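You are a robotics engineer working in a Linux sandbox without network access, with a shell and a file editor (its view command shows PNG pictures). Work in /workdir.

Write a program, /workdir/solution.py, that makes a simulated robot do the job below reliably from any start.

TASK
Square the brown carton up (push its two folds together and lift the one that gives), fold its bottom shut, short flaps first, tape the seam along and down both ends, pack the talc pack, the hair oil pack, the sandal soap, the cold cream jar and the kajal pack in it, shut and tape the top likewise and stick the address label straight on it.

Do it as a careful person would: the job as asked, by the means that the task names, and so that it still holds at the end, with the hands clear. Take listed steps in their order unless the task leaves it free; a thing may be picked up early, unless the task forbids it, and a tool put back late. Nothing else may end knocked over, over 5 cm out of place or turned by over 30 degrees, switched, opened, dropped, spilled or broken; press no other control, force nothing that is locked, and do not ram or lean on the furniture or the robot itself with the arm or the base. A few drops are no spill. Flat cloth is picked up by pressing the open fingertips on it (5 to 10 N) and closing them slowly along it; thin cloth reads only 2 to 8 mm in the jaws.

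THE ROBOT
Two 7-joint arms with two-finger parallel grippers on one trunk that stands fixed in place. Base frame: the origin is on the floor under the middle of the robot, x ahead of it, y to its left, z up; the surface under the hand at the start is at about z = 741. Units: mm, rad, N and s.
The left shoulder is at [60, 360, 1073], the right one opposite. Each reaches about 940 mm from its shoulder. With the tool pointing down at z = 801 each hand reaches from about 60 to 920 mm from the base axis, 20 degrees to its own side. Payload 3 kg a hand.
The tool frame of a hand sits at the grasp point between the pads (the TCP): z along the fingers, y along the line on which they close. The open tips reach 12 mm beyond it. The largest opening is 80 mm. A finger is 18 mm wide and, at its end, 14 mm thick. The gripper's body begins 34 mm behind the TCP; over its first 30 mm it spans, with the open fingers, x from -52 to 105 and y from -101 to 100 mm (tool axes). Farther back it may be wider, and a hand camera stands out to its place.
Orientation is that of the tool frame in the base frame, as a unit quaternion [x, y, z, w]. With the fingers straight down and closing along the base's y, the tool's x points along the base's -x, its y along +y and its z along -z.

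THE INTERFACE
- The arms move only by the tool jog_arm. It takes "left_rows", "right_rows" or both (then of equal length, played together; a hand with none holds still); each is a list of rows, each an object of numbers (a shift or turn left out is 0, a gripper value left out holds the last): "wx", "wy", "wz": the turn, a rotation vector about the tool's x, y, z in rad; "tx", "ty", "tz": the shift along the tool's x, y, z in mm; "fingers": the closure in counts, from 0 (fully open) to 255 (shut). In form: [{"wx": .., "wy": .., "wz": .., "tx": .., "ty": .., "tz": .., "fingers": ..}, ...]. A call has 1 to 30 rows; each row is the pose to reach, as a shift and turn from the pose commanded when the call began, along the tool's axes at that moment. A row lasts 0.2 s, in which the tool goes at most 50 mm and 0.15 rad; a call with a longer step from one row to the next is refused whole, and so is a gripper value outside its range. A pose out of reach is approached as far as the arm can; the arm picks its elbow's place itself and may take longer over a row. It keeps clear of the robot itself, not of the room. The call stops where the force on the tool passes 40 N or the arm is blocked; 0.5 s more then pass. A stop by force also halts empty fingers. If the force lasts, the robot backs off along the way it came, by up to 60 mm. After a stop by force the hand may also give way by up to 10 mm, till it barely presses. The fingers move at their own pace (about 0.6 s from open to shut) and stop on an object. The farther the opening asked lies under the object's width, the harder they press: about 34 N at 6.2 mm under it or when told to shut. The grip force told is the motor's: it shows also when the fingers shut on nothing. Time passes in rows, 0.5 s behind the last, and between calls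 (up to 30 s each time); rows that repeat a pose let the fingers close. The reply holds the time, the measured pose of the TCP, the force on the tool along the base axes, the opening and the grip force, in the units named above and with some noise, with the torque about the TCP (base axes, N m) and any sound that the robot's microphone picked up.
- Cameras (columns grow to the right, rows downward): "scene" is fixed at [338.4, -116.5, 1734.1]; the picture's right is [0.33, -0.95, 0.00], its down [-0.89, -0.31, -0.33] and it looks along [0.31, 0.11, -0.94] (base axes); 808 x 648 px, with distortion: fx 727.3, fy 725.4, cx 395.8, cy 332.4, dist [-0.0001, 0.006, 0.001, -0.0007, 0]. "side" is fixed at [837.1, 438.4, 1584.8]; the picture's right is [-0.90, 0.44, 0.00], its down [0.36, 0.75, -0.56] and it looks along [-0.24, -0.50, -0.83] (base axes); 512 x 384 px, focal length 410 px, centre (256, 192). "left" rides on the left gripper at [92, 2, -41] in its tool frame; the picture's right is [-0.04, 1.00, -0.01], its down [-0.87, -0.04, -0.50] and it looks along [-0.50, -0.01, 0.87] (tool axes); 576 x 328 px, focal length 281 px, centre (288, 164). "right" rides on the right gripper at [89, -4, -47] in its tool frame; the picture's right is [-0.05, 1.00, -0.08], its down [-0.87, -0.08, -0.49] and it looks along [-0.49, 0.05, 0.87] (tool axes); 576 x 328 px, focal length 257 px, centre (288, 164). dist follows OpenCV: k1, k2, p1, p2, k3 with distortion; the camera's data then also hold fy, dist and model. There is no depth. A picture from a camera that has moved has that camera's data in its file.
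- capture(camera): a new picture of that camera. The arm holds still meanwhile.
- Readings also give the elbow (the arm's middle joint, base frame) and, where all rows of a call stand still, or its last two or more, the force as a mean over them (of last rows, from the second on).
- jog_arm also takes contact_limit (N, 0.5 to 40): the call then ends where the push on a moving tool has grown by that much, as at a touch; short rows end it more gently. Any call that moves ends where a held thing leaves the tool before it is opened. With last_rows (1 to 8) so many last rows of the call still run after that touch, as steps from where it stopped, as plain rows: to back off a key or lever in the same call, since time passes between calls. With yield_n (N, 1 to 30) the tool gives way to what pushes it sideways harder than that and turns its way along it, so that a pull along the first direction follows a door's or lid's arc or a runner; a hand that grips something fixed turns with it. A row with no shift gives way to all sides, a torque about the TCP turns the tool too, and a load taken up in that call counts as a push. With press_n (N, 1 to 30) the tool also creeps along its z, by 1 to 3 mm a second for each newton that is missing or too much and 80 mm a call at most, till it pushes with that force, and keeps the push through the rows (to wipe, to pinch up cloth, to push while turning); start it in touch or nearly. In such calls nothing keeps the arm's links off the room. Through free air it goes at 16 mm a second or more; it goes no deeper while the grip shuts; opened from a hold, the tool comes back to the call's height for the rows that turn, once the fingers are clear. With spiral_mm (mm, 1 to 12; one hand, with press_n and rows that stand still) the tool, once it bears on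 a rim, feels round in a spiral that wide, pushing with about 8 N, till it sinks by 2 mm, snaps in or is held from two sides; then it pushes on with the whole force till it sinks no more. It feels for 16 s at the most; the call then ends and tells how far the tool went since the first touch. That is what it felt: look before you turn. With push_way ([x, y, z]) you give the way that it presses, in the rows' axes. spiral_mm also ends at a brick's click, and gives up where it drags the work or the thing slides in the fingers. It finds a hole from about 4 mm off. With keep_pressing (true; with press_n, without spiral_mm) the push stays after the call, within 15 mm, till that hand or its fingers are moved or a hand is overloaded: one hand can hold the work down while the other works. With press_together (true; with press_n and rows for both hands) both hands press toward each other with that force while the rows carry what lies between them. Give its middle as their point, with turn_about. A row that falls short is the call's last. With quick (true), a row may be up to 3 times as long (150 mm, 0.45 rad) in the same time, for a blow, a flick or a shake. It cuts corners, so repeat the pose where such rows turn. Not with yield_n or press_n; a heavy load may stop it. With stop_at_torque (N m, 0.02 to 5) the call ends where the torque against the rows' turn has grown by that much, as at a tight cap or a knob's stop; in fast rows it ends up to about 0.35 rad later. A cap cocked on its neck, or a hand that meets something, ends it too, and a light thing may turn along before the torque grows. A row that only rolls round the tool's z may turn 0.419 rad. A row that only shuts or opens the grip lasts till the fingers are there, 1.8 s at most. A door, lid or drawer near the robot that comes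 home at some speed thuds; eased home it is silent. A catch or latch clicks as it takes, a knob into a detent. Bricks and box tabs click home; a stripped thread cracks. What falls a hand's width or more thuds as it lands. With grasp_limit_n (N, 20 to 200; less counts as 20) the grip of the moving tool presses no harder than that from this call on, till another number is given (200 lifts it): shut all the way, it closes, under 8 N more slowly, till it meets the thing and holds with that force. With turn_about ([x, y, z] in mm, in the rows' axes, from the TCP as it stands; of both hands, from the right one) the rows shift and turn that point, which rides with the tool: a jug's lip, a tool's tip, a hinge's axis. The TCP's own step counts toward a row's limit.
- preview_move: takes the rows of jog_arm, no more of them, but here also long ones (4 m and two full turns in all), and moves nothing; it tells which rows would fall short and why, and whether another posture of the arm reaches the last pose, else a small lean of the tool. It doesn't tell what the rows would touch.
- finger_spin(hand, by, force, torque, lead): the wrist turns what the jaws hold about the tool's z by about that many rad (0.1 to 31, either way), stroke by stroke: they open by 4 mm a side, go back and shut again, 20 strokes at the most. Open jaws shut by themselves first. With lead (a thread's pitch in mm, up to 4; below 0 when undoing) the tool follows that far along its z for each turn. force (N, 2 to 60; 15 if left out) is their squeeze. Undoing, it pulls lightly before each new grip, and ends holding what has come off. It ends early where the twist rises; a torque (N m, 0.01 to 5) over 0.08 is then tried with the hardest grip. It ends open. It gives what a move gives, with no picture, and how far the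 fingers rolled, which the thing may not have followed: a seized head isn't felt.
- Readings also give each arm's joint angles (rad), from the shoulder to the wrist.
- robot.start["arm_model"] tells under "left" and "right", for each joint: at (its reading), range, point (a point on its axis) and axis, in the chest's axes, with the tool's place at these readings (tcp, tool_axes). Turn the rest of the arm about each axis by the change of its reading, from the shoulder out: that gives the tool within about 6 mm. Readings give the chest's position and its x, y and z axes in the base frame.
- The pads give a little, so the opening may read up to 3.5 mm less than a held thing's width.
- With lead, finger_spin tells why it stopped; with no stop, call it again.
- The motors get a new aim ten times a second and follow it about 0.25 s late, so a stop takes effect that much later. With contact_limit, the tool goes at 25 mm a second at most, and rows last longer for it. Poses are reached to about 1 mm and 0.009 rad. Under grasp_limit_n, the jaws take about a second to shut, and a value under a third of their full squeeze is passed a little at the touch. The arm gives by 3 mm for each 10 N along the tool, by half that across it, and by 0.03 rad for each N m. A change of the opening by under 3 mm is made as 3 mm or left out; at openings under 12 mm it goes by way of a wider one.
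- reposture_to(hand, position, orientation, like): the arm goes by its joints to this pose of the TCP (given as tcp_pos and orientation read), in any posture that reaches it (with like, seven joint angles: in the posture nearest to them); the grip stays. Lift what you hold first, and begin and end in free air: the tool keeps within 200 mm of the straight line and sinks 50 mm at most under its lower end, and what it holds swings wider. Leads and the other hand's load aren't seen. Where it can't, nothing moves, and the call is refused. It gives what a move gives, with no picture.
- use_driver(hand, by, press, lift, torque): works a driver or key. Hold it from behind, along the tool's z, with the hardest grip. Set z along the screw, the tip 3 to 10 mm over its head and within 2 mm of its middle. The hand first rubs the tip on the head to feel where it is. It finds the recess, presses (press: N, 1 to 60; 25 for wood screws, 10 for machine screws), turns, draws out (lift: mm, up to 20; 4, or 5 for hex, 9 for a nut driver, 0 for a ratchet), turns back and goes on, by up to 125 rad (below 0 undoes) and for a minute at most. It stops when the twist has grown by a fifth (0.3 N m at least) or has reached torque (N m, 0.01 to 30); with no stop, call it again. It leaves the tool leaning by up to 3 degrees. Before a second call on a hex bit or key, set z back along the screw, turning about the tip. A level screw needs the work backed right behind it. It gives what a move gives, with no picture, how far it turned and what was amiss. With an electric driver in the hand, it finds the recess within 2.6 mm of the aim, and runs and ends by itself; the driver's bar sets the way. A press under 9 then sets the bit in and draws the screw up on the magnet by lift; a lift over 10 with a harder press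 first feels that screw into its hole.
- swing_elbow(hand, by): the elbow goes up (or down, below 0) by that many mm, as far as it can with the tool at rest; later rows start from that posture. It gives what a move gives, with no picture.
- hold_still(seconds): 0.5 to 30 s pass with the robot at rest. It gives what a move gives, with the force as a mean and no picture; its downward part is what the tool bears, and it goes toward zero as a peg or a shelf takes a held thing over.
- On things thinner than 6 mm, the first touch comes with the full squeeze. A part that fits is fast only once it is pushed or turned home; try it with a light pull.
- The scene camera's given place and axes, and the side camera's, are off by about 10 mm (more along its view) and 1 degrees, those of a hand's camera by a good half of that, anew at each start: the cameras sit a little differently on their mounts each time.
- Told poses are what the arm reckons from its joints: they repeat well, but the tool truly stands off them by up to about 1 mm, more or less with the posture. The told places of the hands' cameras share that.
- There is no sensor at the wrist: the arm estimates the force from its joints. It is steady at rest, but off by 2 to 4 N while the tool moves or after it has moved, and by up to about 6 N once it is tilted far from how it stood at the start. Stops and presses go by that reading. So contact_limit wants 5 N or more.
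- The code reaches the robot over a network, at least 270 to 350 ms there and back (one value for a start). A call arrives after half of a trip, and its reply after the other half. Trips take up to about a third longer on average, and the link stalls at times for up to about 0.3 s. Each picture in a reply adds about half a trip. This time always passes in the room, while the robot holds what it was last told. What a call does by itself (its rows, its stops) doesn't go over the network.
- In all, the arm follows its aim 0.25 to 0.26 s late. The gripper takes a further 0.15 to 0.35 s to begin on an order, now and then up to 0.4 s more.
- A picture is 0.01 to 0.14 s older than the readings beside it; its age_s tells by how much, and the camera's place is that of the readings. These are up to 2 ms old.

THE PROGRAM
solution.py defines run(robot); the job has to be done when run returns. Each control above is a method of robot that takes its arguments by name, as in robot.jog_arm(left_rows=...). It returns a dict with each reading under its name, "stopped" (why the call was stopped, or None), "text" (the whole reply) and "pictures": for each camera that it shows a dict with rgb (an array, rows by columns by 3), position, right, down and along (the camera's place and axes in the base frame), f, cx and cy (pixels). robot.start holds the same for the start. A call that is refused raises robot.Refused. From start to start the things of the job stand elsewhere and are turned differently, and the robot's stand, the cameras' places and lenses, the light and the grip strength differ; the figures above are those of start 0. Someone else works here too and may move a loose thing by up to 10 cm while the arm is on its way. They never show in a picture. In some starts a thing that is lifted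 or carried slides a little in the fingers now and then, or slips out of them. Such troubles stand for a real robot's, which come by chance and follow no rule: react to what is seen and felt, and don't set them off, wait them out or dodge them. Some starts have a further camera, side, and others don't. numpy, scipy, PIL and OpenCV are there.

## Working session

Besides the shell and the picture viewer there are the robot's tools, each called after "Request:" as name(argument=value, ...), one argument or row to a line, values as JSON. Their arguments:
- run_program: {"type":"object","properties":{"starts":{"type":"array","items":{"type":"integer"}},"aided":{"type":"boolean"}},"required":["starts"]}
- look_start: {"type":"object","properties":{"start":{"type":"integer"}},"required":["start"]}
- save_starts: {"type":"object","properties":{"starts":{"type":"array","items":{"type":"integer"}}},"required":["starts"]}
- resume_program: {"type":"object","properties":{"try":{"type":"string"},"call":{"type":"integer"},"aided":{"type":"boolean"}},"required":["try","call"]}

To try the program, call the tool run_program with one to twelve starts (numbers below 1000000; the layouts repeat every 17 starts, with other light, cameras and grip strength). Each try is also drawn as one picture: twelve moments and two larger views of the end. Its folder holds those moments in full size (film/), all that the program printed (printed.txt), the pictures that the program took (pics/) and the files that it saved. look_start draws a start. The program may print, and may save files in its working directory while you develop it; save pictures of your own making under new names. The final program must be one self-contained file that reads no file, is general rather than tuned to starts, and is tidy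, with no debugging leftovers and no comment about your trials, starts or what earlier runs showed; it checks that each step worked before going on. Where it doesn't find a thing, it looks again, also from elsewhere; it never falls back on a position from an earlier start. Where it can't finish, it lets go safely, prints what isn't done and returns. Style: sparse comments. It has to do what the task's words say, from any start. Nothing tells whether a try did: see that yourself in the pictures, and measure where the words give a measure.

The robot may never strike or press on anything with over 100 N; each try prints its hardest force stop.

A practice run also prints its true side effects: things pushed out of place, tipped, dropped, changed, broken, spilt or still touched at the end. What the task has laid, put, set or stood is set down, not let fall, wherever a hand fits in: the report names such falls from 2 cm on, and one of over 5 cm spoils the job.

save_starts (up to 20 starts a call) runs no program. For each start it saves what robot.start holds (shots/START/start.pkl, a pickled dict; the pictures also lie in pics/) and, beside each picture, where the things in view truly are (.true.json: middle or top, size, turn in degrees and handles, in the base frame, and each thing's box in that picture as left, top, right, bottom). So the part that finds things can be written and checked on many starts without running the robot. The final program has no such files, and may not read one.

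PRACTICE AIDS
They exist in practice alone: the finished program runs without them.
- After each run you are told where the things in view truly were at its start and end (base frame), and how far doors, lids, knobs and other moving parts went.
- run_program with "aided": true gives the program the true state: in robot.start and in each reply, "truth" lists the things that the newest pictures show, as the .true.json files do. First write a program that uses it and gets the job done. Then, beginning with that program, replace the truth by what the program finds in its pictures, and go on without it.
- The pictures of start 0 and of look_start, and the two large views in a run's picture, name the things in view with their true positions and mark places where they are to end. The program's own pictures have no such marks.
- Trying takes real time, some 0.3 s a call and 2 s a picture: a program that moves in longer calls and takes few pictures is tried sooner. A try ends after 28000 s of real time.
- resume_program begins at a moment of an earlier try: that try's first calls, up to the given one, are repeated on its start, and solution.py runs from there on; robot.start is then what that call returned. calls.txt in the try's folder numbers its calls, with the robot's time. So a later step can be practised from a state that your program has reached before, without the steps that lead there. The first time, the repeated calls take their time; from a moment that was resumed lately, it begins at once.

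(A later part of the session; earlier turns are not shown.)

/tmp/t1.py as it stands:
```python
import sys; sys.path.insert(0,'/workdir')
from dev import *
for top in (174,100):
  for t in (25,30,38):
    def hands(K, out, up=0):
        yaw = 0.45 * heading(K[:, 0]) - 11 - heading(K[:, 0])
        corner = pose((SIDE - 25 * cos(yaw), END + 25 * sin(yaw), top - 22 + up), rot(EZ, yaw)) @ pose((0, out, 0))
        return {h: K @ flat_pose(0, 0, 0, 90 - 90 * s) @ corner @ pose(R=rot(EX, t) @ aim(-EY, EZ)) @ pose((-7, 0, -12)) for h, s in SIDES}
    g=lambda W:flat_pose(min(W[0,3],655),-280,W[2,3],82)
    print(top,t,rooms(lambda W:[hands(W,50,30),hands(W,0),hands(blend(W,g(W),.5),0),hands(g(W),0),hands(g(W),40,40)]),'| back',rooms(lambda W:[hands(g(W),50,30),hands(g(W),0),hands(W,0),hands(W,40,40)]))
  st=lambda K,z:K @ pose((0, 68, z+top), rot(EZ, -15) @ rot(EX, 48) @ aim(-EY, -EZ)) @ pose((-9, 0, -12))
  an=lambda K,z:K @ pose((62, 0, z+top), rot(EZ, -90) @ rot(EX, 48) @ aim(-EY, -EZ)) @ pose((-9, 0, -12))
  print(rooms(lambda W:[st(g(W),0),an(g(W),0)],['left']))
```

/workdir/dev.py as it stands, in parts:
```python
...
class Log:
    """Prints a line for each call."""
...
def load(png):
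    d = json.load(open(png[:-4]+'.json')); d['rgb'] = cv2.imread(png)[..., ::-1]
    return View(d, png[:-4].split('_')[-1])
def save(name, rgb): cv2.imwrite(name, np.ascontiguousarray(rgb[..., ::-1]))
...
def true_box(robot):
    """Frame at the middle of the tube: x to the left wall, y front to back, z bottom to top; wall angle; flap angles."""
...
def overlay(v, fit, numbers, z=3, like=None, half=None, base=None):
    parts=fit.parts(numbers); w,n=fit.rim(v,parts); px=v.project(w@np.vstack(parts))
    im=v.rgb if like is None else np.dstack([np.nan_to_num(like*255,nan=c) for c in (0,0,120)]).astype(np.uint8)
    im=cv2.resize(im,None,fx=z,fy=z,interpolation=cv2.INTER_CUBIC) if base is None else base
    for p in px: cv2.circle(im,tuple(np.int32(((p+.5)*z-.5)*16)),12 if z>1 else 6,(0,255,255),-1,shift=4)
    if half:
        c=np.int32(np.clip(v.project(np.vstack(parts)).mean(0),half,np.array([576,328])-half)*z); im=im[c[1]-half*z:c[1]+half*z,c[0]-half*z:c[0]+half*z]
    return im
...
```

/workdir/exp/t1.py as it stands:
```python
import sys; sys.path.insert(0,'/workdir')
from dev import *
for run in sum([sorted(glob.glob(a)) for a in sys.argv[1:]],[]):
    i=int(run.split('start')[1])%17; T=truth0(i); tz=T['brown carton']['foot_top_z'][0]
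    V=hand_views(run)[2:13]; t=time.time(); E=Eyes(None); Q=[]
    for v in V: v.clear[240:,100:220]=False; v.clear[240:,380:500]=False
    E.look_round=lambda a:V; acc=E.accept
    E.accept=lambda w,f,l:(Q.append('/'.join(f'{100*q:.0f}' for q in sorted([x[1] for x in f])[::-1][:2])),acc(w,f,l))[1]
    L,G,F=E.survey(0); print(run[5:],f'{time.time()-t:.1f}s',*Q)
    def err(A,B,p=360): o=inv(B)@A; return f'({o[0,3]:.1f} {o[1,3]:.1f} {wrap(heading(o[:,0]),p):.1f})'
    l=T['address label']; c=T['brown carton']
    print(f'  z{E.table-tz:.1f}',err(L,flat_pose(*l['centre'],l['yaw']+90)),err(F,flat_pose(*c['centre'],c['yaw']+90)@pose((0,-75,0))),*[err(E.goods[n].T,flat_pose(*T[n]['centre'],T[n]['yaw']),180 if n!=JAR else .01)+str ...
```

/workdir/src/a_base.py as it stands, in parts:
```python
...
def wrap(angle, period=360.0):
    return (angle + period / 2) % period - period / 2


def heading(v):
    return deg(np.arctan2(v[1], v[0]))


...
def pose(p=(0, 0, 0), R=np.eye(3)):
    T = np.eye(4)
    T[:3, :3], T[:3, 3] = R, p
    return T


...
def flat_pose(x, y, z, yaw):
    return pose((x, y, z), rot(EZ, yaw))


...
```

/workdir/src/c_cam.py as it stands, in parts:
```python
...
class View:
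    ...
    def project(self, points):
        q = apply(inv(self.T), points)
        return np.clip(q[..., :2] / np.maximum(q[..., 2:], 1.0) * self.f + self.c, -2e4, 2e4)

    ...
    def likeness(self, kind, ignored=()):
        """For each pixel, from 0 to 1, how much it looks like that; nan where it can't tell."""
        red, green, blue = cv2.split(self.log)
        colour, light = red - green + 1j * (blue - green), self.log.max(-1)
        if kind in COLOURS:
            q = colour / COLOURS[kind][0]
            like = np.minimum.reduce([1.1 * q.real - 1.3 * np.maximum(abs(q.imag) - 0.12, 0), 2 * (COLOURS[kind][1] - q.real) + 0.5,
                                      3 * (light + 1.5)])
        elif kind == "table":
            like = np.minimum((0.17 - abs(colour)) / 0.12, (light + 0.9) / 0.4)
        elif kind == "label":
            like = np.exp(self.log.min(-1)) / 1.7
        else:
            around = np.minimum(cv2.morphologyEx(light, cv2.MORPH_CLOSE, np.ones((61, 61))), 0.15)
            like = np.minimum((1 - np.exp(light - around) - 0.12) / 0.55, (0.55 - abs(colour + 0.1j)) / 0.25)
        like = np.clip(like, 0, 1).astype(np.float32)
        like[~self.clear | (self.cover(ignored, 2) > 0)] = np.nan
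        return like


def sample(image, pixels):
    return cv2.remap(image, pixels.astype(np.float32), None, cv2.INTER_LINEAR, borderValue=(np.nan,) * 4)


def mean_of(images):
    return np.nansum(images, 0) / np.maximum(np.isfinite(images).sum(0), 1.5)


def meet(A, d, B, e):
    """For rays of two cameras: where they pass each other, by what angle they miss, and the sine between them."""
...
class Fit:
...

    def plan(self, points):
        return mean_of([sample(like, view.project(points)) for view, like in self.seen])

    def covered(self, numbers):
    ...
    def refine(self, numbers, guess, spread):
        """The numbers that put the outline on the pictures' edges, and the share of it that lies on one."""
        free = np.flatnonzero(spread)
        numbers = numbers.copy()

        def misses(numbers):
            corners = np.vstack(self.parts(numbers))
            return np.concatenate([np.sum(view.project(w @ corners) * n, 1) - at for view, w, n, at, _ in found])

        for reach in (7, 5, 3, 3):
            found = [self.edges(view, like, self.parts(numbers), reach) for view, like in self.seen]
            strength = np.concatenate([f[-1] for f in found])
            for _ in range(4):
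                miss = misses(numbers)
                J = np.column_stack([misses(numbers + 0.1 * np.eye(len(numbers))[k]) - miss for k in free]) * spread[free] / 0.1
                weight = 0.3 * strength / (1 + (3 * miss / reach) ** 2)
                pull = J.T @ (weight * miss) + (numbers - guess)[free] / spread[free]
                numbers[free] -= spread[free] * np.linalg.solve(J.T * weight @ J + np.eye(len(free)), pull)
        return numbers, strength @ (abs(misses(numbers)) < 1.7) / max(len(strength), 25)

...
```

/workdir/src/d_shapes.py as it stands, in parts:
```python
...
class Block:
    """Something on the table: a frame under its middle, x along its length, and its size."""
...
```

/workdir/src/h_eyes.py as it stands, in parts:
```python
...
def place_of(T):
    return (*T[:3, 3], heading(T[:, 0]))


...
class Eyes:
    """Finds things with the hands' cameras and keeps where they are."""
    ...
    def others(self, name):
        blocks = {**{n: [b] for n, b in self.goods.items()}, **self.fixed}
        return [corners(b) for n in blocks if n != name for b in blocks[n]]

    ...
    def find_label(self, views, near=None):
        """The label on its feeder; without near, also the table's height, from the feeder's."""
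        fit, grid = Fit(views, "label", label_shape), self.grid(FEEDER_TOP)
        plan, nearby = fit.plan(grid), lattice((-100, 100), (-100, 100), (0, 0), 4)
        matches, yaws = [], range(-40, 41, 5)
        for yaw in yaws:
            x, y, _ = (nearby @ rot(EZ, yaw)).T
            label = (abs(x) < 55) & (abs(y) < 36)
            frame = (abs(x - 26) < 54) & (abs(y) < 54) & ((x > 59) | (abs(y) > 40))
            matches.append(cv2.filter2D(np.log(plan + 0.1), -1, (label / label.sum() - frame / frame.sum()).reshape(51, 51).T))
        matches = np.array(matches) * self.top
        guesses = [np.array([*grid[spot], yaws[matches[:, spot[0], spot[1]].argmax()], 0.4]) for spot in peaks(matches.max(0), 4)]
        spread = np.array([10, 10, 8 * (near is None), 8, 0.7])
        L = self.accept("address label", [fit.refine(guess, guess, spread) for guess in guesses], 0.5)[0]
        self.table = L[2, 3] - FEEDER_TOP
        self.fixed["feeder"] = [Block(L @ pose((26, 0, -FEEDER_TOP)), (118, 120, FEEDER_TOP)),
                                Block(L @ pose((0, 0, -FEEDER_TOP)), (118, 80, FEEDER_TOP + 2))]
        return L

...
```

View /workdir/v/a.png

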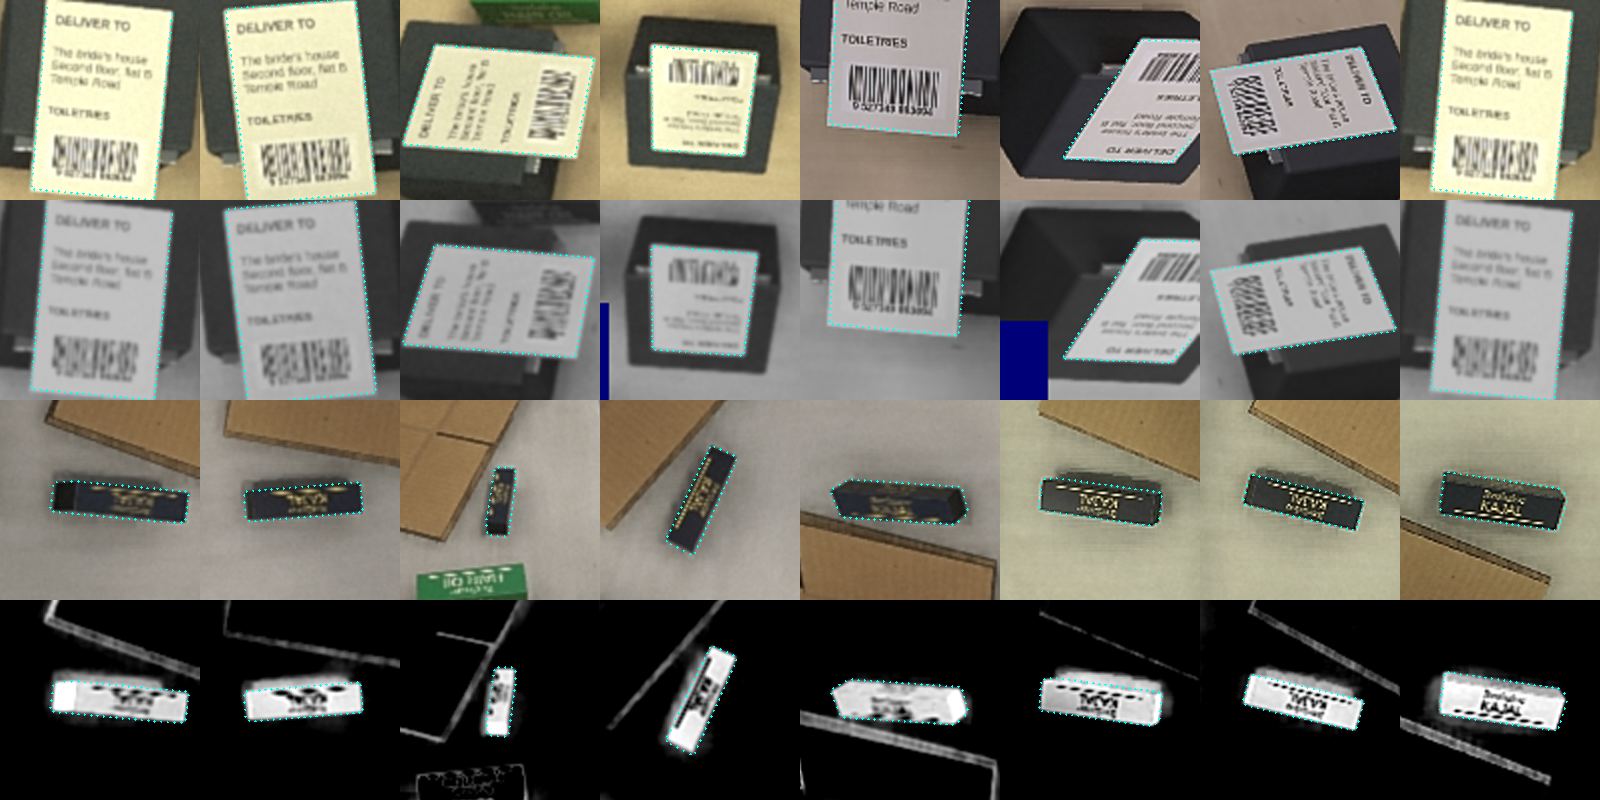

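```bash
cd /workdir && python - <<'E'
s=open('/workdir/src/c_cam.py').read()
s=s.replace('''def mean_of(images):
    return np.nansum(images, 0) / np.maximum(np.isfinite(images).sum(0), 1.5)


''','')
s=s.replace('''    def plan(self, points):
        return mean_of([sample(like, view.project(points)) for view, like in self.seen])
''','''    def plan(self, points, unseen=0.0):
        likes = np.array([sample(like, view.project(points)) for view, like in self.seen]) - unseen
        return np.nansum(likes, 0) / (np.isfinite(likes).sum(0) + 0.5) + unseen
''')
s=s.replace("(1 - np.exp(light - around) - 0.12) / 0.55","(0.76 - np.exp(light - around)) / 0.48").replace("(61, 61)","(81, 81)")
s=s.replace("weight = 0.3 * strength / (1 + (3 * miss / reach) ** 2)","weight = strength / (3 + len(miss) / 50) / (1 + (3 * miss / reach) ** 2)")
open('/workdir/src/c_cam.py','w').write(s)
s=open('/workdir/src/h_eyes.py').read()
s=s.replace("plan, nearby = fit.plan(grid), ","plan, nearby = fit.plan(grid, 0.6), ")
open('/workdir/src/h_eyes.py','w').write(s)
E
python exp/t1.py 'runs/073_*'
```

```text
073_start100 3.9s 95/3 94/18 100/77 97/97 100/37 95/0 83/44 92
  z1.4 (-0.1 -0.5 -0.4) (1.0 0.0 -0.0) (-0.4 -0.0 -0.4)[ 1 -1  1] (0.2 -0.5 0.5)[0 0 0] (0.2 -0.4 0.5)[0 0 0] (-0.5 -0.5 -0.0)[-1 -1 -2] (-0.6 -1.0 -0.6)[-1  1  0]
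073_start103 3.9s 85/6 90/7 100/78 99/99 98/52 100/0 97/97 93
  z0.9 (-1.1 0.5 0.0) (0.1 1.4 0.3) (-1.5 -1.3 -0.0)[-1 -1 -1] (-0.3 1.6 0.0)[-2 -1  0] (-1.0 -0.1 -0.1)[-2 -1 -1] (0.7 0.9 0.0)[-2 -2 -1] (-0.2 -0.8 0.4)[-1 -1 -1]
073_start104 3.8s 100/5 92/9 96/47 74/1 80/58 92/1 88/88 84
  z-1.2 (-0.3 -0.6 -0.0) (0.1 0.3 0.0) (1.7 0.1 0.9)[ 0 -1  2] (-0.9 0.5 -0.0)[-1  0  2] (0.1 0.7 -0.0)[-2 -2  1] (1.2 -1.1 -0.0)[-2 -2 -1] (-1.0 0.1 0.3)[-2  0  0]
073_start113 4.0s 94/4 93/8 93/44 94/94 100/51 99/0 97/97 91
  z0.1 (0.6 -0.5 -0.2) (0.5 -0.0 0.1) (-0.4 0.7 -0.2)[-1  0  0] (-0.2 -0.2 -0.2)[-1 -1  0] (0.1 1.0 -0.1)[-1 -1 -1] (-0.2 -0.5 0.0)[-1 -1 -1] (-0.4 0.3 0.1)[-1 -1 -1]
```

```bash
cd /workdir && cat >> dev.py <<'E'

def debug_run(robot, state=None, first=None, last=99, prep=None):
    """state: pickle saved after a step of an earlier try (resume at that call)."""
    robot=Log(robot,1); J=Job(robot); E=J.eyes; A=J.arms; acc=E.accept
    def err(a,b,p=360): o=inv(b)@a; return f'e({o[0,3]:.1f} {o[1,3]:.1f} {wrap(heading(o[:,0]),p):.1f})'
    def accept(w,fits,least):
        n,q=max(fits,key=lambda f:f[1]); T=flat_pose(*n[:4]); o=''; S={k:robot.T[k] for k in robot.seen}
        try:
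            if w=='carton':
                B,a,fl=true_box(robot); o=err(T,flat_pose(*B[:3,3],heading(B[:,0])-90),180)+f' a{a:.0f} '+' '.join(f'{k}{v}' for k,v in sorted(fl.items()) if abs(v)>1 and not (k[1]=='b' and v>87))
            elif w=='flat carton': t=S['brown carton']; o=err(T,flat_pose(*t['centre'],t['yaw']+90)@pose((0,-75,0)))+f" dz{n[2]-t['foot_top_z'][0]:.1f}"
            elif w=='tape gun': t=S['red tape gun']; o=err(T,flat_pose(*t['handles'][0],t['yaw']))
            elif 'label' in w: t=robot.T['address label']; o=err(T,flat_pose(*t['centre'],t['yaw']+90))
            else: t=robot.T[w]; o=err(T,flat_pose(*t['centre'],t['yaw']),180 if w!=JAR else .01)
        except Exception: pass
        print(f'   [{robot.n}] see {w}',*[f'{v:.0f}' for v in n[[0,1,3]]],n[4:].round().astype(int),f'q{100*q:.0f}',o,flush=True)
        return acc(w,fits,least)
    E.accept=accept
    keys=dict(eyes='offset tone rim top goods fixed table',carton='K top flaps',gun='G home',arms='high',self='label bench')
    part=lambda p:J if p=='self' else getattr(J,p); k0=0
    if state:
        k0,robot.n,D=pickle.load(open(state,'rb'))
        for (p,a),v in D.items():
            if a=='goods': E.goods.update({n:Block(*b) for n,b in v.items()})
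            elif a=='fixed': E.fixed.update({n:[Block(*b) for b in l] for n,l in v.items()})
            else: setattr(part(p),a,v)
    if prep: prep(J,robot)
    t0=time.time()
    def saved(k,step,what):
        def go():
            print(f'== {k} {what} [{robot.n}] {A.last["time_s"]:.0f}s real {time.time()-t0:.0f}',flush=True); step()
            D={(p,a):getattr(part(p),a) for p,l in keys.items() for a in l.split()}
            D['eyes','goods']={n:(b.T,b.size) for n,b in E.goods.items()}; D['eyes','fixed']={n:[(b.T,b.size) for b in l] for n,l in E.fixed.items()}
            pickle.dump((k+1,robot.n,D),open(f'state{k+1:02}.pkl','wb'))
        return go
    steps=[(w,saved(k,s,w)) for k,(w,s) in enumerate(J.steps())][k0 if first is None else first:last+1]
    if hasattr(J,'run'): J.steps=lambda:steps; J.run()
    else:
        for w,s in steps: s()
    print('END',A.last['time_s'],round(time.time()-t0))
class Tee:
    def __init__(s): s.f=open('log.txt','w'); s.L=''
    def write(s,t): s.f.write(t); s.L+=t
    def flush(s): s.f.flush()
def quiet_run(robot,tail=4,**k):
    import sys,traceback
    out=sys.stdout; sys.stdout=T=Tee()
    try: debug_run(robot,**k)
    except Exception as e: traceback.print_exc(file=T,limit=-3); print('ERR',repr(e))
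    finally: T.flush(); sys.stdout=out
    L=T.L.splitlines(); print([l for l in L if l.startswith('==')][-1:],*[l[:200] for l in L[-tail:]],sep='\n')
E
cat > solution.py <<'E'
import sys; sys.path.insert(0,'/workdir')
from dev import *
def run(robot): quiet_run(robot,1)
E
```

```text
(no output)
```

Request:
run_program(
  starts=[13,104,113],
  aided=true,
)

```text
start 13: the program ran to its end; ended at 63 s after 33 calls; force stops 0; side effects: none; picture: runs/074_start13/film.png
truly, at the start (base frame, mm): brown carton middle [754.0, -189.0, 735.0], turned -78.0 degrees; talc pack middle [846.0, -1.0, 747.0], turned -8.0 degrees; brown carton inside top [713.0, -198.0, 811.0], turned -78.0 degrees; hair oil pack middle [584.0, 14.0, 750.0], turned 125.0 degrees; sandal soap middle [597.0, 115.0, 746.0], turned 62.0 degrees; cold cream jar middle [683.0, 210.0, 751.0], turned -65.0 degrees; kajal pack middle [746.0, -17.0, 742.0], turned -84.0 degrees; address label middle [827.0, 122.0, 808.0], turned -84.0 degrees; brown carton front bottom flap middle [670.0, -207.0, 735.0], turned to 0.0 degrees (shut 90.0, open 0.0); brown carton left bottom flap middle [666.0, -172.0, 741.0], turned to 0.0 degrees (shut 90.0, open 0.0); brown carton back bottom flap middle [701.0, -353.0, 744.0], turned to 0.0 degrees (shut 90.0, open 0.0); brown carton right bottom flap middle [712.0, -387.0, 737.0], turned to -0.0 degrees (shut 90.0, open 0.0); label feeder middle [853.0, 125.0, 770.0], turned -84.0 degrees; brown carton left wall middle [747.0, -155.0, 741.0], turned to 2.0 degrees (shut 90.0, open 0.0); brown carton back wall middle [785.0, -336.0, 744.0], turned to 178.0 degrees (shut 90.0, open 0.0); brown carton left top flap middle [828.0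, -138.0, 741.0], turned to 0.0 degrees (shut 90.0, open 0.0)
truly, at the end (base frame, mm): brown carton middle [754.0, -189.0, 735.0], turned -78.0 degrees; talc pack middle [846.0, -1.0, 747.0], turned -8.0 degrees; brown carton inside top [713.0, -198.0, 811.0], turned -78.0 degrees; hair oil pack middle [584.0, 14.0, 750.0], turned 125.0 degrees; sandal soap middle [597.0, 115.0, 746.0], turned 62.0 degrees; cold cream jar middle [683.0, 210.0, 751.0], turned -65.0 degrees; kajal pack middle [746.0, -17.0, 742.0], turned -84.0 degrees; address label middle [827.0, 122.0, 808.0], turned -84.0 degrees
truly, parts that move: brown carton front bottom flap turns from 90 (shut) to 0 (open) degrees: 0 at the start, 0 to 0 on the way, 0 at the end; brown carton left bottom flap turns from 90 (shut) to 0 (open) degrees: 0 at the start, 0 to 0 on the way, 0 at the end; brown carton back bottom flap turns from 90 (shut) to 0 (open) degrees: 0 at the start, 0 to 0 on the way, 0 at the end; brown carton right bottom flap turns from 90 (shut) to 0 (open) degrees: -0 at the start, -0 to -0 on the way, -0 at the end; brown carton left wall turns from 90 (shut) to 0 (open) degrees: 2 at the start, 2 to 2 on the way, 2 at the end; brown carton back wall turns from 90 (shut) to 0 (open) degrees: 178 at the start, 178 to 178 on the way, 178 at the end; brown carton left top flap turns from 90 (shut) to 0 (open) degrees: 0 at the start, 0 to 0 on the way, 0 at the end; brown carton front top flap turns from 90 (shut) to 0 (open) degrees: 0 at the start, 0 to 0 on the way, 0 at the end
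['== 1 lay the tape gun aside [33] 63s real 40']
ERR Failed("the right hand can't reach [ 771. -653. 1050.]")

start 104: the program ran to its end; ended at 620 s after 255 calls; force stops 0; side effects: none; picture: runs/074_start104/film.png
truly, at the start (base frame, mm): brown carton middle [727.0, -17.0, 732.0], turned -100.0 degrees; talc pack middle [886.0, 201.0, 744.0], turned -164.0 degrees; brown carton inside top [685.0, -10.0, 809.0], turned -100.0 degrees; hair oil pack middle [556.0, 155.0, 747.0], turned -70.0 degrees; sandal soap middle [542.0, 331.0, 743.0], turned 0.0 degrees; cold cream jar middle [632.0, 384.0, 748.0], turned 25.0 degrees; kajal pack middle [672.0, 253.0, 740.0], turned 150.0 degrees; address label middle [774.0, 313.0, 805.0], turned -83.0 degrees; brown carton back bottom flap middle [616.0, -150.0, 741.0], turned to 0.0 degrees (shut 90.0, open 0.0); brown carton right bottom flap middle [614.0, -185.0, 735.0], turned to -0.0 degrees (shut 90.0, open 0.0); brown carton back wall middle [701.0, -165.0, 741.0], turned to 178.0 degrees (shut 90.0, open 0.0); brown carton right wall middle [695.0, -200.0, 735.0], turned to 2.0 degrees (shut 90.0, open 0.0); brown carton front bottom flap middle [642.0, -3.0, 732.0], turned to 0.0 degrees (shut 90.0, open 0.0); brown carton left bottom flap middle [652.0, 31.0, 739.0], turned to 0.0 degrees (shut 90.0, open 0.0); brown carton left wall middle [733.0, 17.0, 739.0], turned to 2.0 degrees (shut 90.0, open 0.0); brown carton back top flap middle [786.0, -180.0, 741.0], turned to 0.0 degrees (shut 90.0, open 0.0)
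truly, at the end (base frame, mm): brown carton middle [739.0, -229.0, 780.0], turned -82.0 degrees; talc pack middle [886.0, 201.0, 744.0], turned -164.0 degrees; brown carton inside top [663.0, -240.0, 738.0], turned -82.0 degrees; hair oil pack middle [556.0, 155.0, 747.0], turned -70.0 degrees; sandal soap middle [542.0, 331.0, 743.0], turned 0.0 degrees; cold cream jar middle [632.0, 384.0, 748.0], turned 25.0 degrees; kajal pack middle [672.0, 253.0, 740.0], turned 150.0 degrees; address label middle [774.0, 313.0, 805.0], turned -83.0 degrees; brown carton right top flap middle [679.0, -350.0, 863.0], turned to 0.1 degrees (shut 90.0, open 0.0); brown carton back top flap middle [565.0, -254.0, 859.0], turned to -36.1 degrees (shut 90.0, open 0.0); brown carton front top flap middle [761.0, -226.0, 860.0], turned to -35.0 degrees (shut 90.0, open 0.0); brown carton right wall middle [679.0, -351.0, 780.0], turned to 89.7 degrees (shut 90.0, open 0.0); brown carton left top flap middle [648.0, -129.0, 863.0], turned to 0.0 degrees (shut 90.0, open 0.0); brown carton back wall middle [587.0, -251.0, 780.0], turned to 90.3 degrees (shut 90.0, open 0.0); brown carton right bottom flap middle [674.0, -313.0, 736.0], turned to 89.8 degrees (shut 90.0, open 0.0); brown carton back bottom flap middle [625.0, -245.0, 732.0], turned to 90.2 degrees (shut 90.0, open 0.0)
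truly, parts that move: brown carton back bottom flap turns from 90 (shut) to 0 (open) degrees: 0 at the start, 0 to 90.3 on the way, 90.2 at the end; brown carton right bottom flap turns from 90 (shut) to 0 (open) degrees: -0 at the start, -0 to 103.3 on the way, 89.8 at the end; brown carton back wall turns from 90 (shut) to 0 (open) degrees: 178 at the start, 48.6 to 178 on the way, 90.3 at the end; brown carton right wall turns from 90 (shut) to 0 (open) degrees: 2 at the start, 2 to 131.4 on the way, 89.7 at the end; brown carton front bottom flap turns from 90 (shut) to 0 (open) degrees: 0 at the start, 0 to 90.3 on the way, 90.2 at the end; brown carton left bottom flap turns from 90 (shut) to 0 (open) degrees: 0 at the start, 0 to 103.8 on the way, 89.9 at the end; brown carton left wall turns from 90 (shut) to 0 (open) degrees: 2 at the start, 2 to 99.9 on the way, 89.7 at the end; brown carton back top flap turns from 90 (shut) to 0 (open) degrees: 0 at the start, -36.2 to 1.6 on the way, -36.1 at the end
['== 8 turn the carton round [246] 593s real 506']
ERR Failed("the right hand can't reach [ 843. -214. 1045.]")

start 113: the program ran to its end; ended at 196 s after 82 calls; force stops 0; side effects: the hand isn't clear of parcel; picture: runs/074_start113/film.png
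truly, at the start (base frame, mm): brown carton middle [766.0, -186.0, 735.0], turned -102.0 degrees; talc pack middle [652.0, 193.0, 749.0], turned -105.0 degrees; brown carton inside top [724.0, -178.0, 812.0], turned -102.0 degrees; hair oil pack middle [638.0, 47.0, 752.0], turned -121.0 degrees; sandal soap middle [746.0, 90.0, 748.0], turned -70.0 degrees; cold cream jar middle [760.0, 238.0, 751.0], turned 52.0 degrees; kajal pack middle [826.0, 2.0, 744.0], turned -104.0 degrees; address label middle [865.0, 155.0, 809.0], turned -71.0 degrees; brown carton back bottom flap middle [650.0, -315.0, 745.0], turned to 0.0 degrees (shut 90.0, open 0.0); brown carton right bottom flap middle [647.0, -351.0, 738.0], turned to -0.0 degrees (shut 90.0, open 0.0); brown carton front bottom flap middle [681.0, -169.0, 735.0], turned to 0.0 degrees (shut 90.0, open 0.0); brown carton left bottom flap middle [692.0, -135.0, 742.0], turned to 0.0 degrees (shut 90.0, open 0.0); brown carton back wall middle [735.0, -333.0, 745.0], turned to 178.0 degrees (shut 90.0, open 0.0); brown carton left wall middle [773.0, -152.0, 742.0], turned to 2.0 degrees (shut 90.0, open 0.0); brown carton back top flap middle [819.0, -351.0, 745.0], turned to 0.0 degrees (shut 90.0, open 0.0)
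truly, at the end (base frame, mm): brown carton middle [658.0, -243.0, 735.0], turned -83.0 degrees; talc pack middle [652.0, 193.0, 749.0], turned -105.0 degrees; brown carton inside top [616.0, -248.0, 812.0], turned -83.0 degrees; hair oil pack middle [638.0, 47.0, 752.0], turned -121.0 degrees; sandal soap middle [746.0, 90.0, 748.0], turned -70.0 degrees; cold cream jar middle [760.0, 238.0, 751.0], turned 52.0 degrees; kajal pack middle [826.0, 2.0, 744.0], turned -104.0 degrees; address label middle [865.0, 155.0, 809.0], turned -71.0 degrees; brown carton right wall middle [681.0, -427.0, 738.0], turned to 2.0 degrees (shut 90.0, open 0.0); brown carton left wall middle [653.0, -208.0, 742.0], turned to 2.0 degrees (shut 90.0, open 0.0); brown carton back wall middle [676.0, -392.0, 745.0], turned to 178.0 degrees (shut 90.0, open 0.0); brown carton right bottom flap middle [599.0, -437.0, 738.0], turned to -0.0 degrees (shut 90.0, open 0.0); brown carton left top flap middle [735.0, -198.0, 742.0], turned to 0.0 degrees (shut 90.0, open 0.0); brown carton left bottom flap middle [572.0, -219.0, 742.0], turned to 0.0 degrees (shut 90.0, open 0.0); brown carton back bottom flap middle [591.0, -403.0, 745.0], turned to 0.0 degrees (shut 90.0, open 0.0); brown carton back top flap middle [762.0, -381.0, 745.0], turned to 0.0 degrees (shut 90.0, open 0.0)
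truly, parts that move: brown carton back bottom flap turns from 90 (shut) to 0 (open) degrees: 0 at the start, 0 to 0 on the way, 0 at the end; brown carton right bottom flap turns from 90 (shut) to 0 (open) degrees: -0 at the start, -0 to -0 on the way, -0 at the end; brown carton front bottom flap turns from 90 (shut) to 0 (open) degrees: 0 at the start, 0 to 0.1 on the way, 0.1 at the end; brown carton left bottom flap turns from 90 (shut) to 0 (open) degrees: 0 at the start, 0 to 0 on the way, 0 at the end; brown carton back wall turns from 90 (shut) to 0 (open) degrees: 178 at the start, 178 to 178 on the way, 178 at the end; brown carton left wall turns from 90 (shut) to 0 (open) degrees: 2 at the start, 2 to 2 on the way, 2 at the end; brown carton back top flap turns from 90 (shut) to 0 (open) degrees: 0 at the start, 0 to 0 on the way, 0 at the end; brown carton left top flap turns from 90 (shut) to 0 (open) degrees: 0 at the start, 0 to 0 on the way, 0 at the end
['== 2 square the carton up [43] 85s real 56']
ERR Failed('neither fold of the carton gives')
```

```bash
cd /workdir && cut -c1-170 runs/074_start104/log.txt | grep -v '^ *File\|^ *\^\|^ *~' | tail -n +10; echo; tail -n +9 runs/074_start113/log.txt | cut -c1-170| grep -v '^ *File\|^ *\^\|^ *~'; grep gun runs/074_start13/log.txt
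```

```text
== 1 lay the tape gun aside [33] 62s real 39
   [35] see tape gun 682 -393 333 [-1] q91 e(-4.9 1.9 0.7)
  [42] 85.3 jog_arm  R [ 694.9 -646.4  760.1] F[-0.3 -1.2 -2.3] w22.0 STOP stopped in row 6 (right hand): touch
== 2 square the carton up [44] 88s real 57
   [47] see flat carton 712 -89 -10 [0] q94 e(-2.0 1.3 -0.1) dz-0.1
  [50] 102.5 jog_arm  R [689.1 -85.4 754.8] F[ 1.1  0.1 -0.9] w79.9 STOP stopped in row 7 (right hand): touch
   [54] see flat carton 665 -259 10 [0] q91 e(-1.3 2.9 0.3) dz-0.1
  [57] 118.6 jog_arm  R [ 644.8 -263.4  754.9] F[-0.2 -0.2  2.6] w79.9 STOP stopped in row 5 (right hand): touch
   [61] see flat carton 666 -274 9 [0] q88 e(-1.3 2.3 0.3) dz-0.1
   [63] see flat carton 666 -274 9 [0] q92 e(-1.4 2.1 0.3) dz-0.1
  [68] 139.9 jog_arm  L [633.9 -71.5 743.5] F[-0.8  1.3 -1.1] w60.1 STOP stopped in row 13 (left hand): touch
  [70] 143.6 jog_arm  R [ 692.3 -442.7  752.9] F[-1.5 -1.1  0.8] w59.8 STOP stopped in row 9 (right hand): touch
   [92] see carton 671 -308 8 [74] q75 e(0.0 0.7 -0.1) a73 
== 3 stand it bottom up [92] 219s real 167
   [109] see carton 659 -240 7 [174   0   6   3   2   2] q62 e(0.4 0.5 -0.8) a90 
== 4 fold the bottom shut [109] 260s real 204
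   [139] see carton 655 -240 7 [174   0  45  88  47  88] q65 e(0.0 0.8 -0.1) a90 bb46 fb46 lb87 rb87
== 5 tape the bottom [139] 356s real 276
   [152] see carton 643 -238 81 [174   0  46  90  43  83] q71 e(2.6 1.2 -0.8) a90 bb45 fb46 lb87 rb87
   [155] see tape gun 651 -652 4 [0] q95 e(-4.1 1.8 0.1)
   hold 13.7 [ 0.9 -0.2 22.6]
  [173] 424.6 jog_arm  R [ 810.9 -264.7 1048.9] F[ 3.4 -0.6 -6.2] w22.0  heard: rip
 -44:5.5:1  [174] 426.1 jog_arm  R [ 811.2 -264.7 1063.9] F[ 5.1 -0.5 -5. ] w22.0  heard: rip
 -28:5.5:2  [175] 427.7 jog_arm  R [ 810.6 -264.7 1082.4] F[ 4.5 -1.  -3.7] w22.0  heard: rip
 -9:5.5:3  [177] 431.1 jog_arm  R [ 794.4 -261.  1107.3] F[2.1 0.  2.4] w22.0  heard: rip
 -105:-1.0:4  [178] 432.7 jog_arm  R [ 775.7 -258.4 1107.1] F[ 1.4 -0.4  1.5] w22.0  heard: rip
 -86:-1.0:5  [179] 434.3 jog_arm  R [ 756.5 -254.5 1107.1] F[0.9 0.2 3.3] w22.0  heard: rip
 -67:-1.0:6  [180] 436.1 jog_arm  R [ 737.6 -251.7 1107. ] F[ 1.8 -1.9  3.7] w22.0  heard: rip
 -48:-1.0:7   hold 13.0 [-4.9  2.6 21.8]
  [184] 444.4 jog_arm  R [ 719.3 -249.5 1107.1] F[ 1.1 -0.7  3.5] w22.0  heard: rip
 -29:-1.0:8  [185] 446.1 jog_arm  R [ 700.3 -246.4 1107.2] F[ 2.2 -0.5  2.6] w22.0  heard: rip
 -10:-1.0:9  [186] 447.9 jog_arm  R [ 673.1 -242.2 1108.8] F[ 1.5 -0.3  4.1] w22.0  heard: rip
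 10:-1.0:10  [187] 449.9 jog_arm  R [ 639.3 -237.5 1112.2] F[ 1.9 -1.   4.5] w22.0  heard: rip
 29:-1.0:11  [188] 451.9 jog_arm  R [ 604.6 -232.2 1113.6] F[ 2.6 -0.9  4.2] w22.0  heard: rip
 48:-1.0:12  [189] 453.9 jog_arm  R [ 569.2 -226.4 1113.4] F[ 3.2 -2.8  2.5] w22.0  heard: rip
 67:-1.0:13  [190] 455.9 jog_arm  R [ 534.7 -221.3 1111.9] F[1.2 0.7 5.2] w22.0  heard: rip
 86:-1.0:14  [191] 457.9 jog_arm  R [ 504.  -216.3 1109.7] F[0.9 0.4 4.4] w22.0  heard: rip
 105:-1.0:15  [193] 466.1 jog_arm  R [ 366.6 -195.  1013.2] F[-3.  -0.2 -4. ] w22.0  heard: rip
 -9:1.0:16  [194] 467.6 jog_arm  R [ 366.3 -194.9  995.7] F[-3.3  1.7 -4.4] w22.0  heard: rip
 -27:1.0:17  [195] 469.0 jog_arm  R [ 366.4 -194.8  978.9] F[-5.1 -0.1 -3.7] w22.0  heard: rip
 -43:1.0:18 cut 34 cut 39 cut 44  [199] 475.0 jog_arm  R [ 418.2 -203.3 1023.7] F[-3.1 -1.  -4.2] w22.0  heard: snap
 cut 49   [211] see carton 644 -237 81 [174  -1 100  90  95  90] q62 e(1.1 0.7 -0.7) a90 
== 6 turn the carton over [211] 507s real 435
   [231] see carton 643 -239 92 [100   0   2   5  34  19] q58 e(-1.4 -1.6 -0.4) a90 
== 7 spread the long flaps [231] 560s real 484
   [246] see carton 643 -239 91 [100   0 -45   4 -37  26] q50 e(-2.8 -1.5 -0.2) a90 bt-36 ft-35
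== 8 turn the carton round [246] 593s real 506
Traceback (most recent call last):
dev.Failed: the right hand can't reach [ 843. -214. 1045.]
ERR Failed("the right hand can't reach [ 843. -214. 1045.]")

   [32] see flat carton 751 -260 -12 [0] q94 e(0.5 -0.1 0.1) dz0.4
== 1 lay the tape gun aside [32] 59s real 38
   [34] see tape gun 635 -545 305 [0] q91 e(-2.1 -0.4 0.7)
  [41] 82.0 jog_arm  R [ 694.7 -685.6  763.9] F[-1.1  0.5 -3.6] w21.9 STOP stopped in row 6 (right hand): touch
== 2 square the carton up [43] 85s real 56
   [46] see flat carton 751 -261 -12 [0] q97 e(0.5 -1.4 0.0) dz0.4
  [49] 96.0 jog_arm  R [ 730.  -257.1  758.2] F[-1.  -1.7  0.3] w79.9 STOP stopped in row 7 (right hand): touch
   [53] see flat carton 676 -312 3 [0] q95 e(-0.2 0.1 -0.6) dz0.4
   [55] see flat carton 676 -312 3 [0] q95 e(-0.4 -0.1 -0.6) dz0.4
  [58] 111.0 jog_arm  R [ 654.2 -313.8  758.2] F[-1.5  1.1 -0.6] w79.9 STOP stopped in row 5 (right hand): touch
   [62] see flat carton 668 -318 7 [0] q92 e(-0.6 -0.5 -0.2) dz0.4
  [67] 129.2 jog_arm  L [ 640.7 -114.1  746.7] F[-0.4  1.4  1.1] w59.9 STOP stopped in row 12 (left hand): touch
  [69] 132.9 jog_arm  R [ 686.9 -487.9  755.7] F[-1.1 -0.5 -0.1] w59.9 STOP stopped in row 9 (right hand): touch
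Traceback (most recent call last):
dev.Failed: neither fold of the carton gives
ERR Failed('neither fold of the carton gives')
   [33] see tape gun 804 -711 64 [0] q94 
== 1 lay the tape gun aside [33] 63s real 40
  File "/workdir/src/h_eyes.py", line 224, in gun
    return self.insist(self.find_gun, [self.look("right", apply(near, (60, 10, 0)), 50, DOWN)])
```

```bash
cd /workdir && cat >> dev.py <<'E'
def restored(run,k):
    _,n,D=pickle.load(open(f'{run}/state{k:02}.pkl','rb')); E=Eyes(None)
    for a in 'offset tone rim top table'.split(): setattr(E,a,D['eyes',a])
    E.goods={n:Block(*b) for n,b in D['eyes','goods'].items()}; E.fixed={n:[Block(*b) for b in l] for n,l in D['eyes','fixed'].items()}
    return E,D,n
def pics_before(run,E,n,count=2):
    fs=[f for f in sorted(glob.glob(run+'/pics/*.png')) if int(f.split('/')[-1].split('_')[0])<=n+1][-count:]; V=[load(f) for f in fs]
    for v in V: v.T=v.T@E.offset[v.hand]; v.log=v.log-E.tone[v.hand]
    return V
E
cat > exp/showc.py <<'E'
import sys; sys.path.insert(0,'/workdir')
from dev import *
run=sys.argv[1]; out=[]
for k in map(int,sys.argv[2:]):
    E,D,n=restored(run,k); V=pics_before(run,E,n)
    f=Fit(V,'card',standing_shape if k>3 else lying_shape,E.others('carton')); m=(D['carton','top'],0,*D['carton','flaps']) if k>3 else (74,)
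    N=np.array([*place_of(D['carton','K']),*m])
    out.append(np.hstack([overlay(v,f,N,1,like=l if j else None)[:,80:500] for v,l in f.seen for j in (0,1)]))
save('v/a.png',np.vstack(out))
E
python exp/showc.py runs/074_start104 3 4 5 7 8
```

```text
(no output)
```

View /workdir/v/a.png

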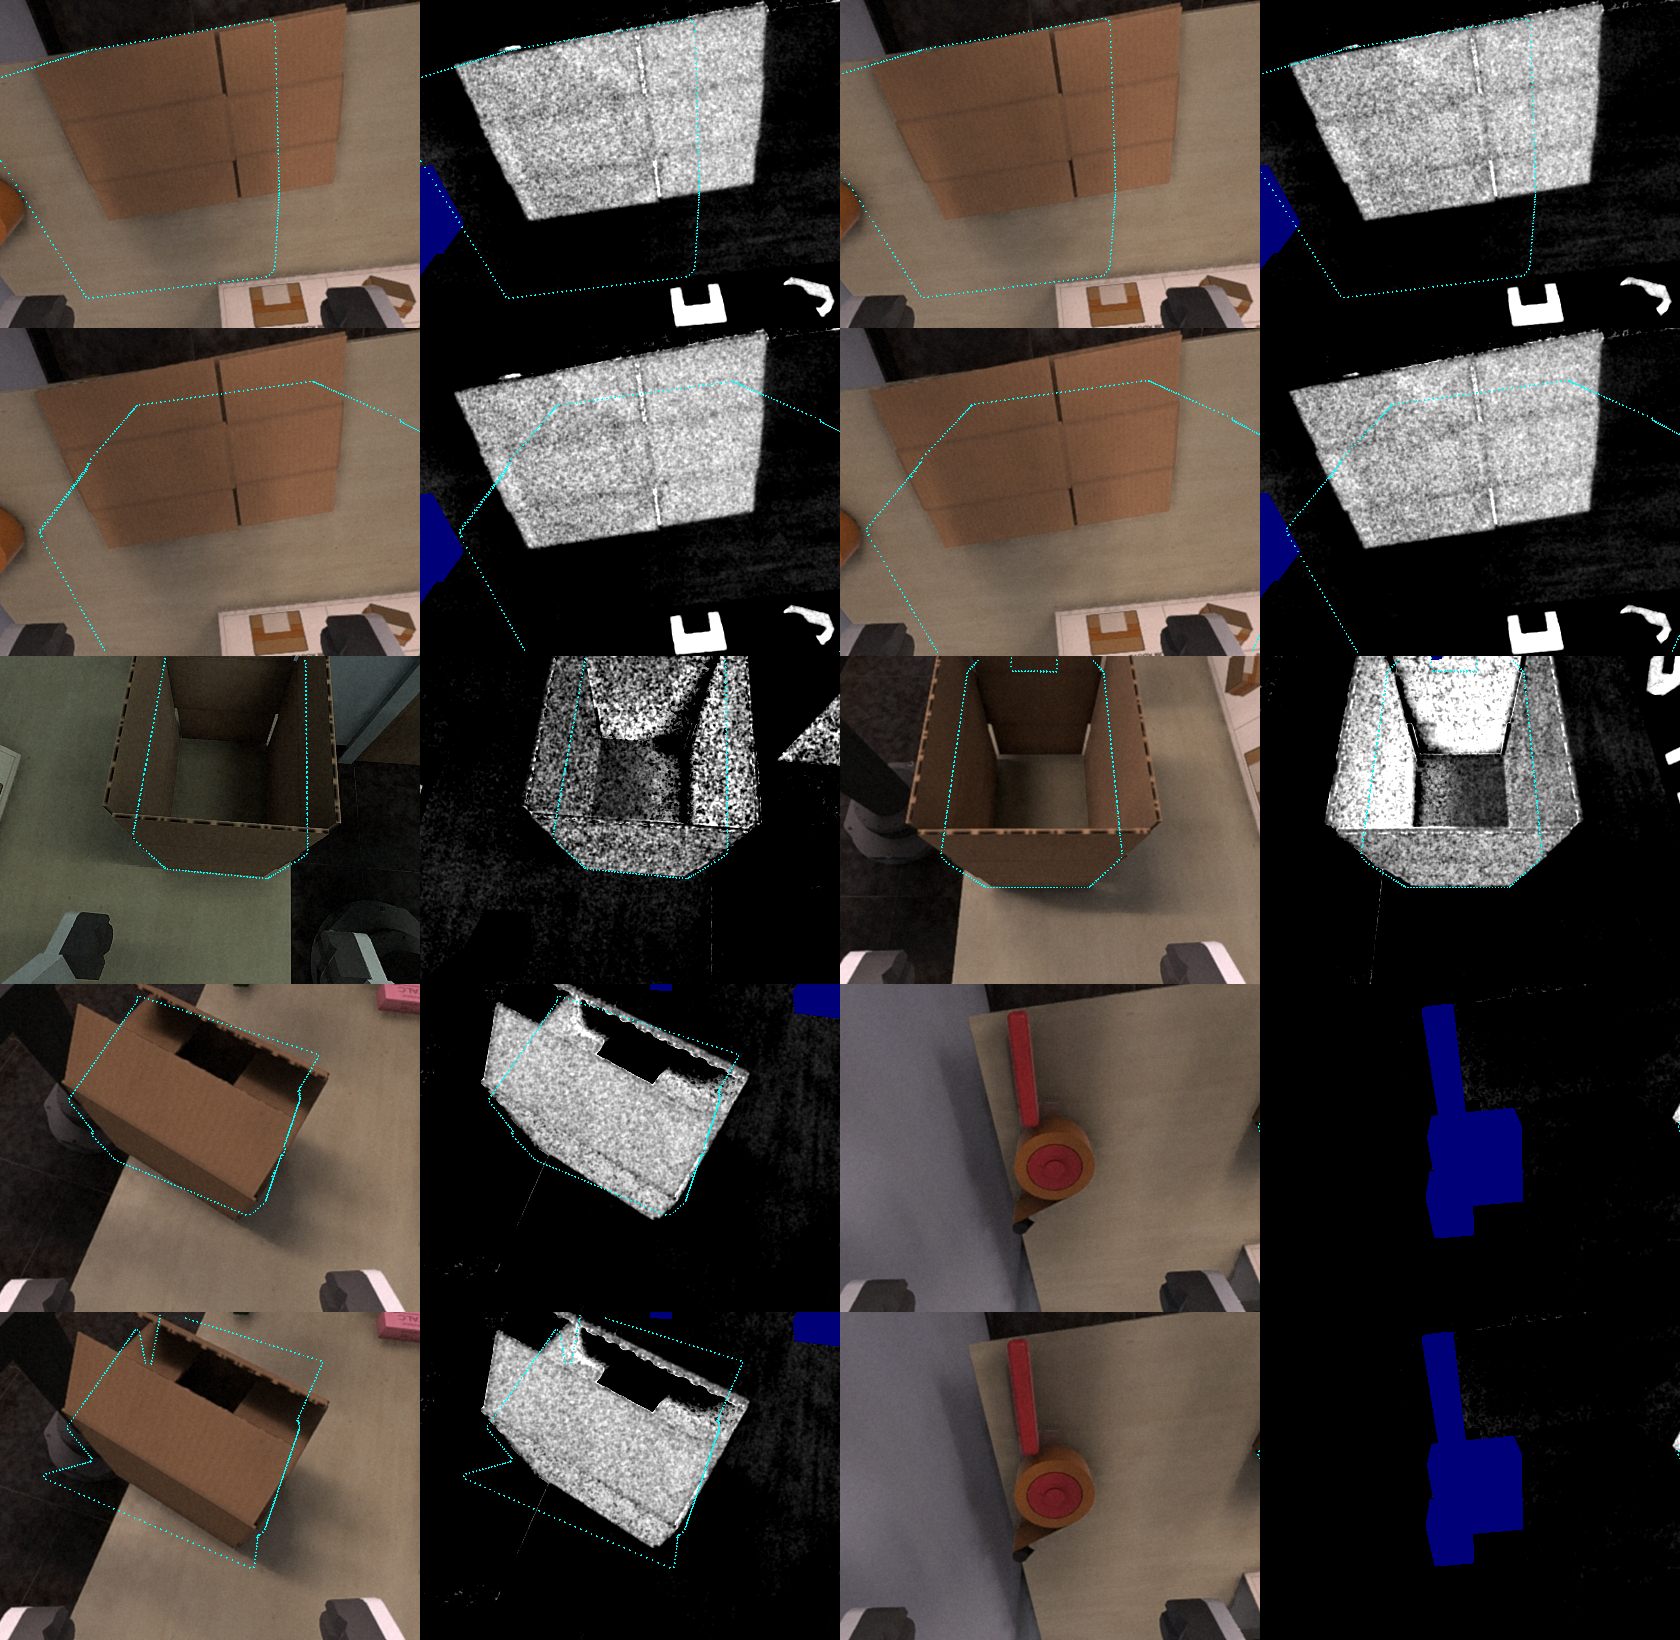

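```bash
cd /workdir && ls runs/074_start104/pics/*.png | xargs -n1 basename | tr '\n' ' '; grep capture runs/074_start104/calls.txt | cut -d' ' -f1 | tr '\n' ' '; python - <<'E'
s=open('/workdir/dev.py').read()
s=s.replace("""    fs=[f for f in sorted(glob.glob(run+'/pics/*.png')) if int(f.split('/')[-1].split('_')[0])<=n+1][-count:]; V=[load(f) for f in fs]""",
"""    calls=[int(l.split()[0]) for l in open(run+'/calls.txt') if 'capture' in l]; fs=sorted([f for f in glob.glob(run+'/pics/*.png') if '/000_' not in f],key=lambda f:int(f.split('/')[-1].split('_')[0]))
    fs=[f for f,c in zip(fs,calls[-len(fs):]) if c<=n][-count:]; V=[load(f) for f in fs]""")
open('/workdir/dev.py','w').write(s)
E
python exp/showc.py runs/074_start104 3 4 5 7 8
```

```text
000_left.png 000_right.png 000_scene.png 000_side.png 008_left.png 011_left.png 015_left.png 017_left.png 020_left.png 025_right.png 027_right.png 031_right.png 035_right.png 037_right.png 040_right.png 044_right.png 060_right.png 069_right.png 078_right.png 080_right.png 114_left.png 118_right.png 134_left.png 138_right.png 169_left.png 173_right.png 184_left.png 187_right.png 190_right.png 252_right.png 271_left.png 274_right.png 287_left.png 290_right.png 6 9 12 14 16 20 22 25 28 30 32 35 47 54 61 63 89 92 106 109 136 139 149 152 155 211 228 231 243 246 
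```

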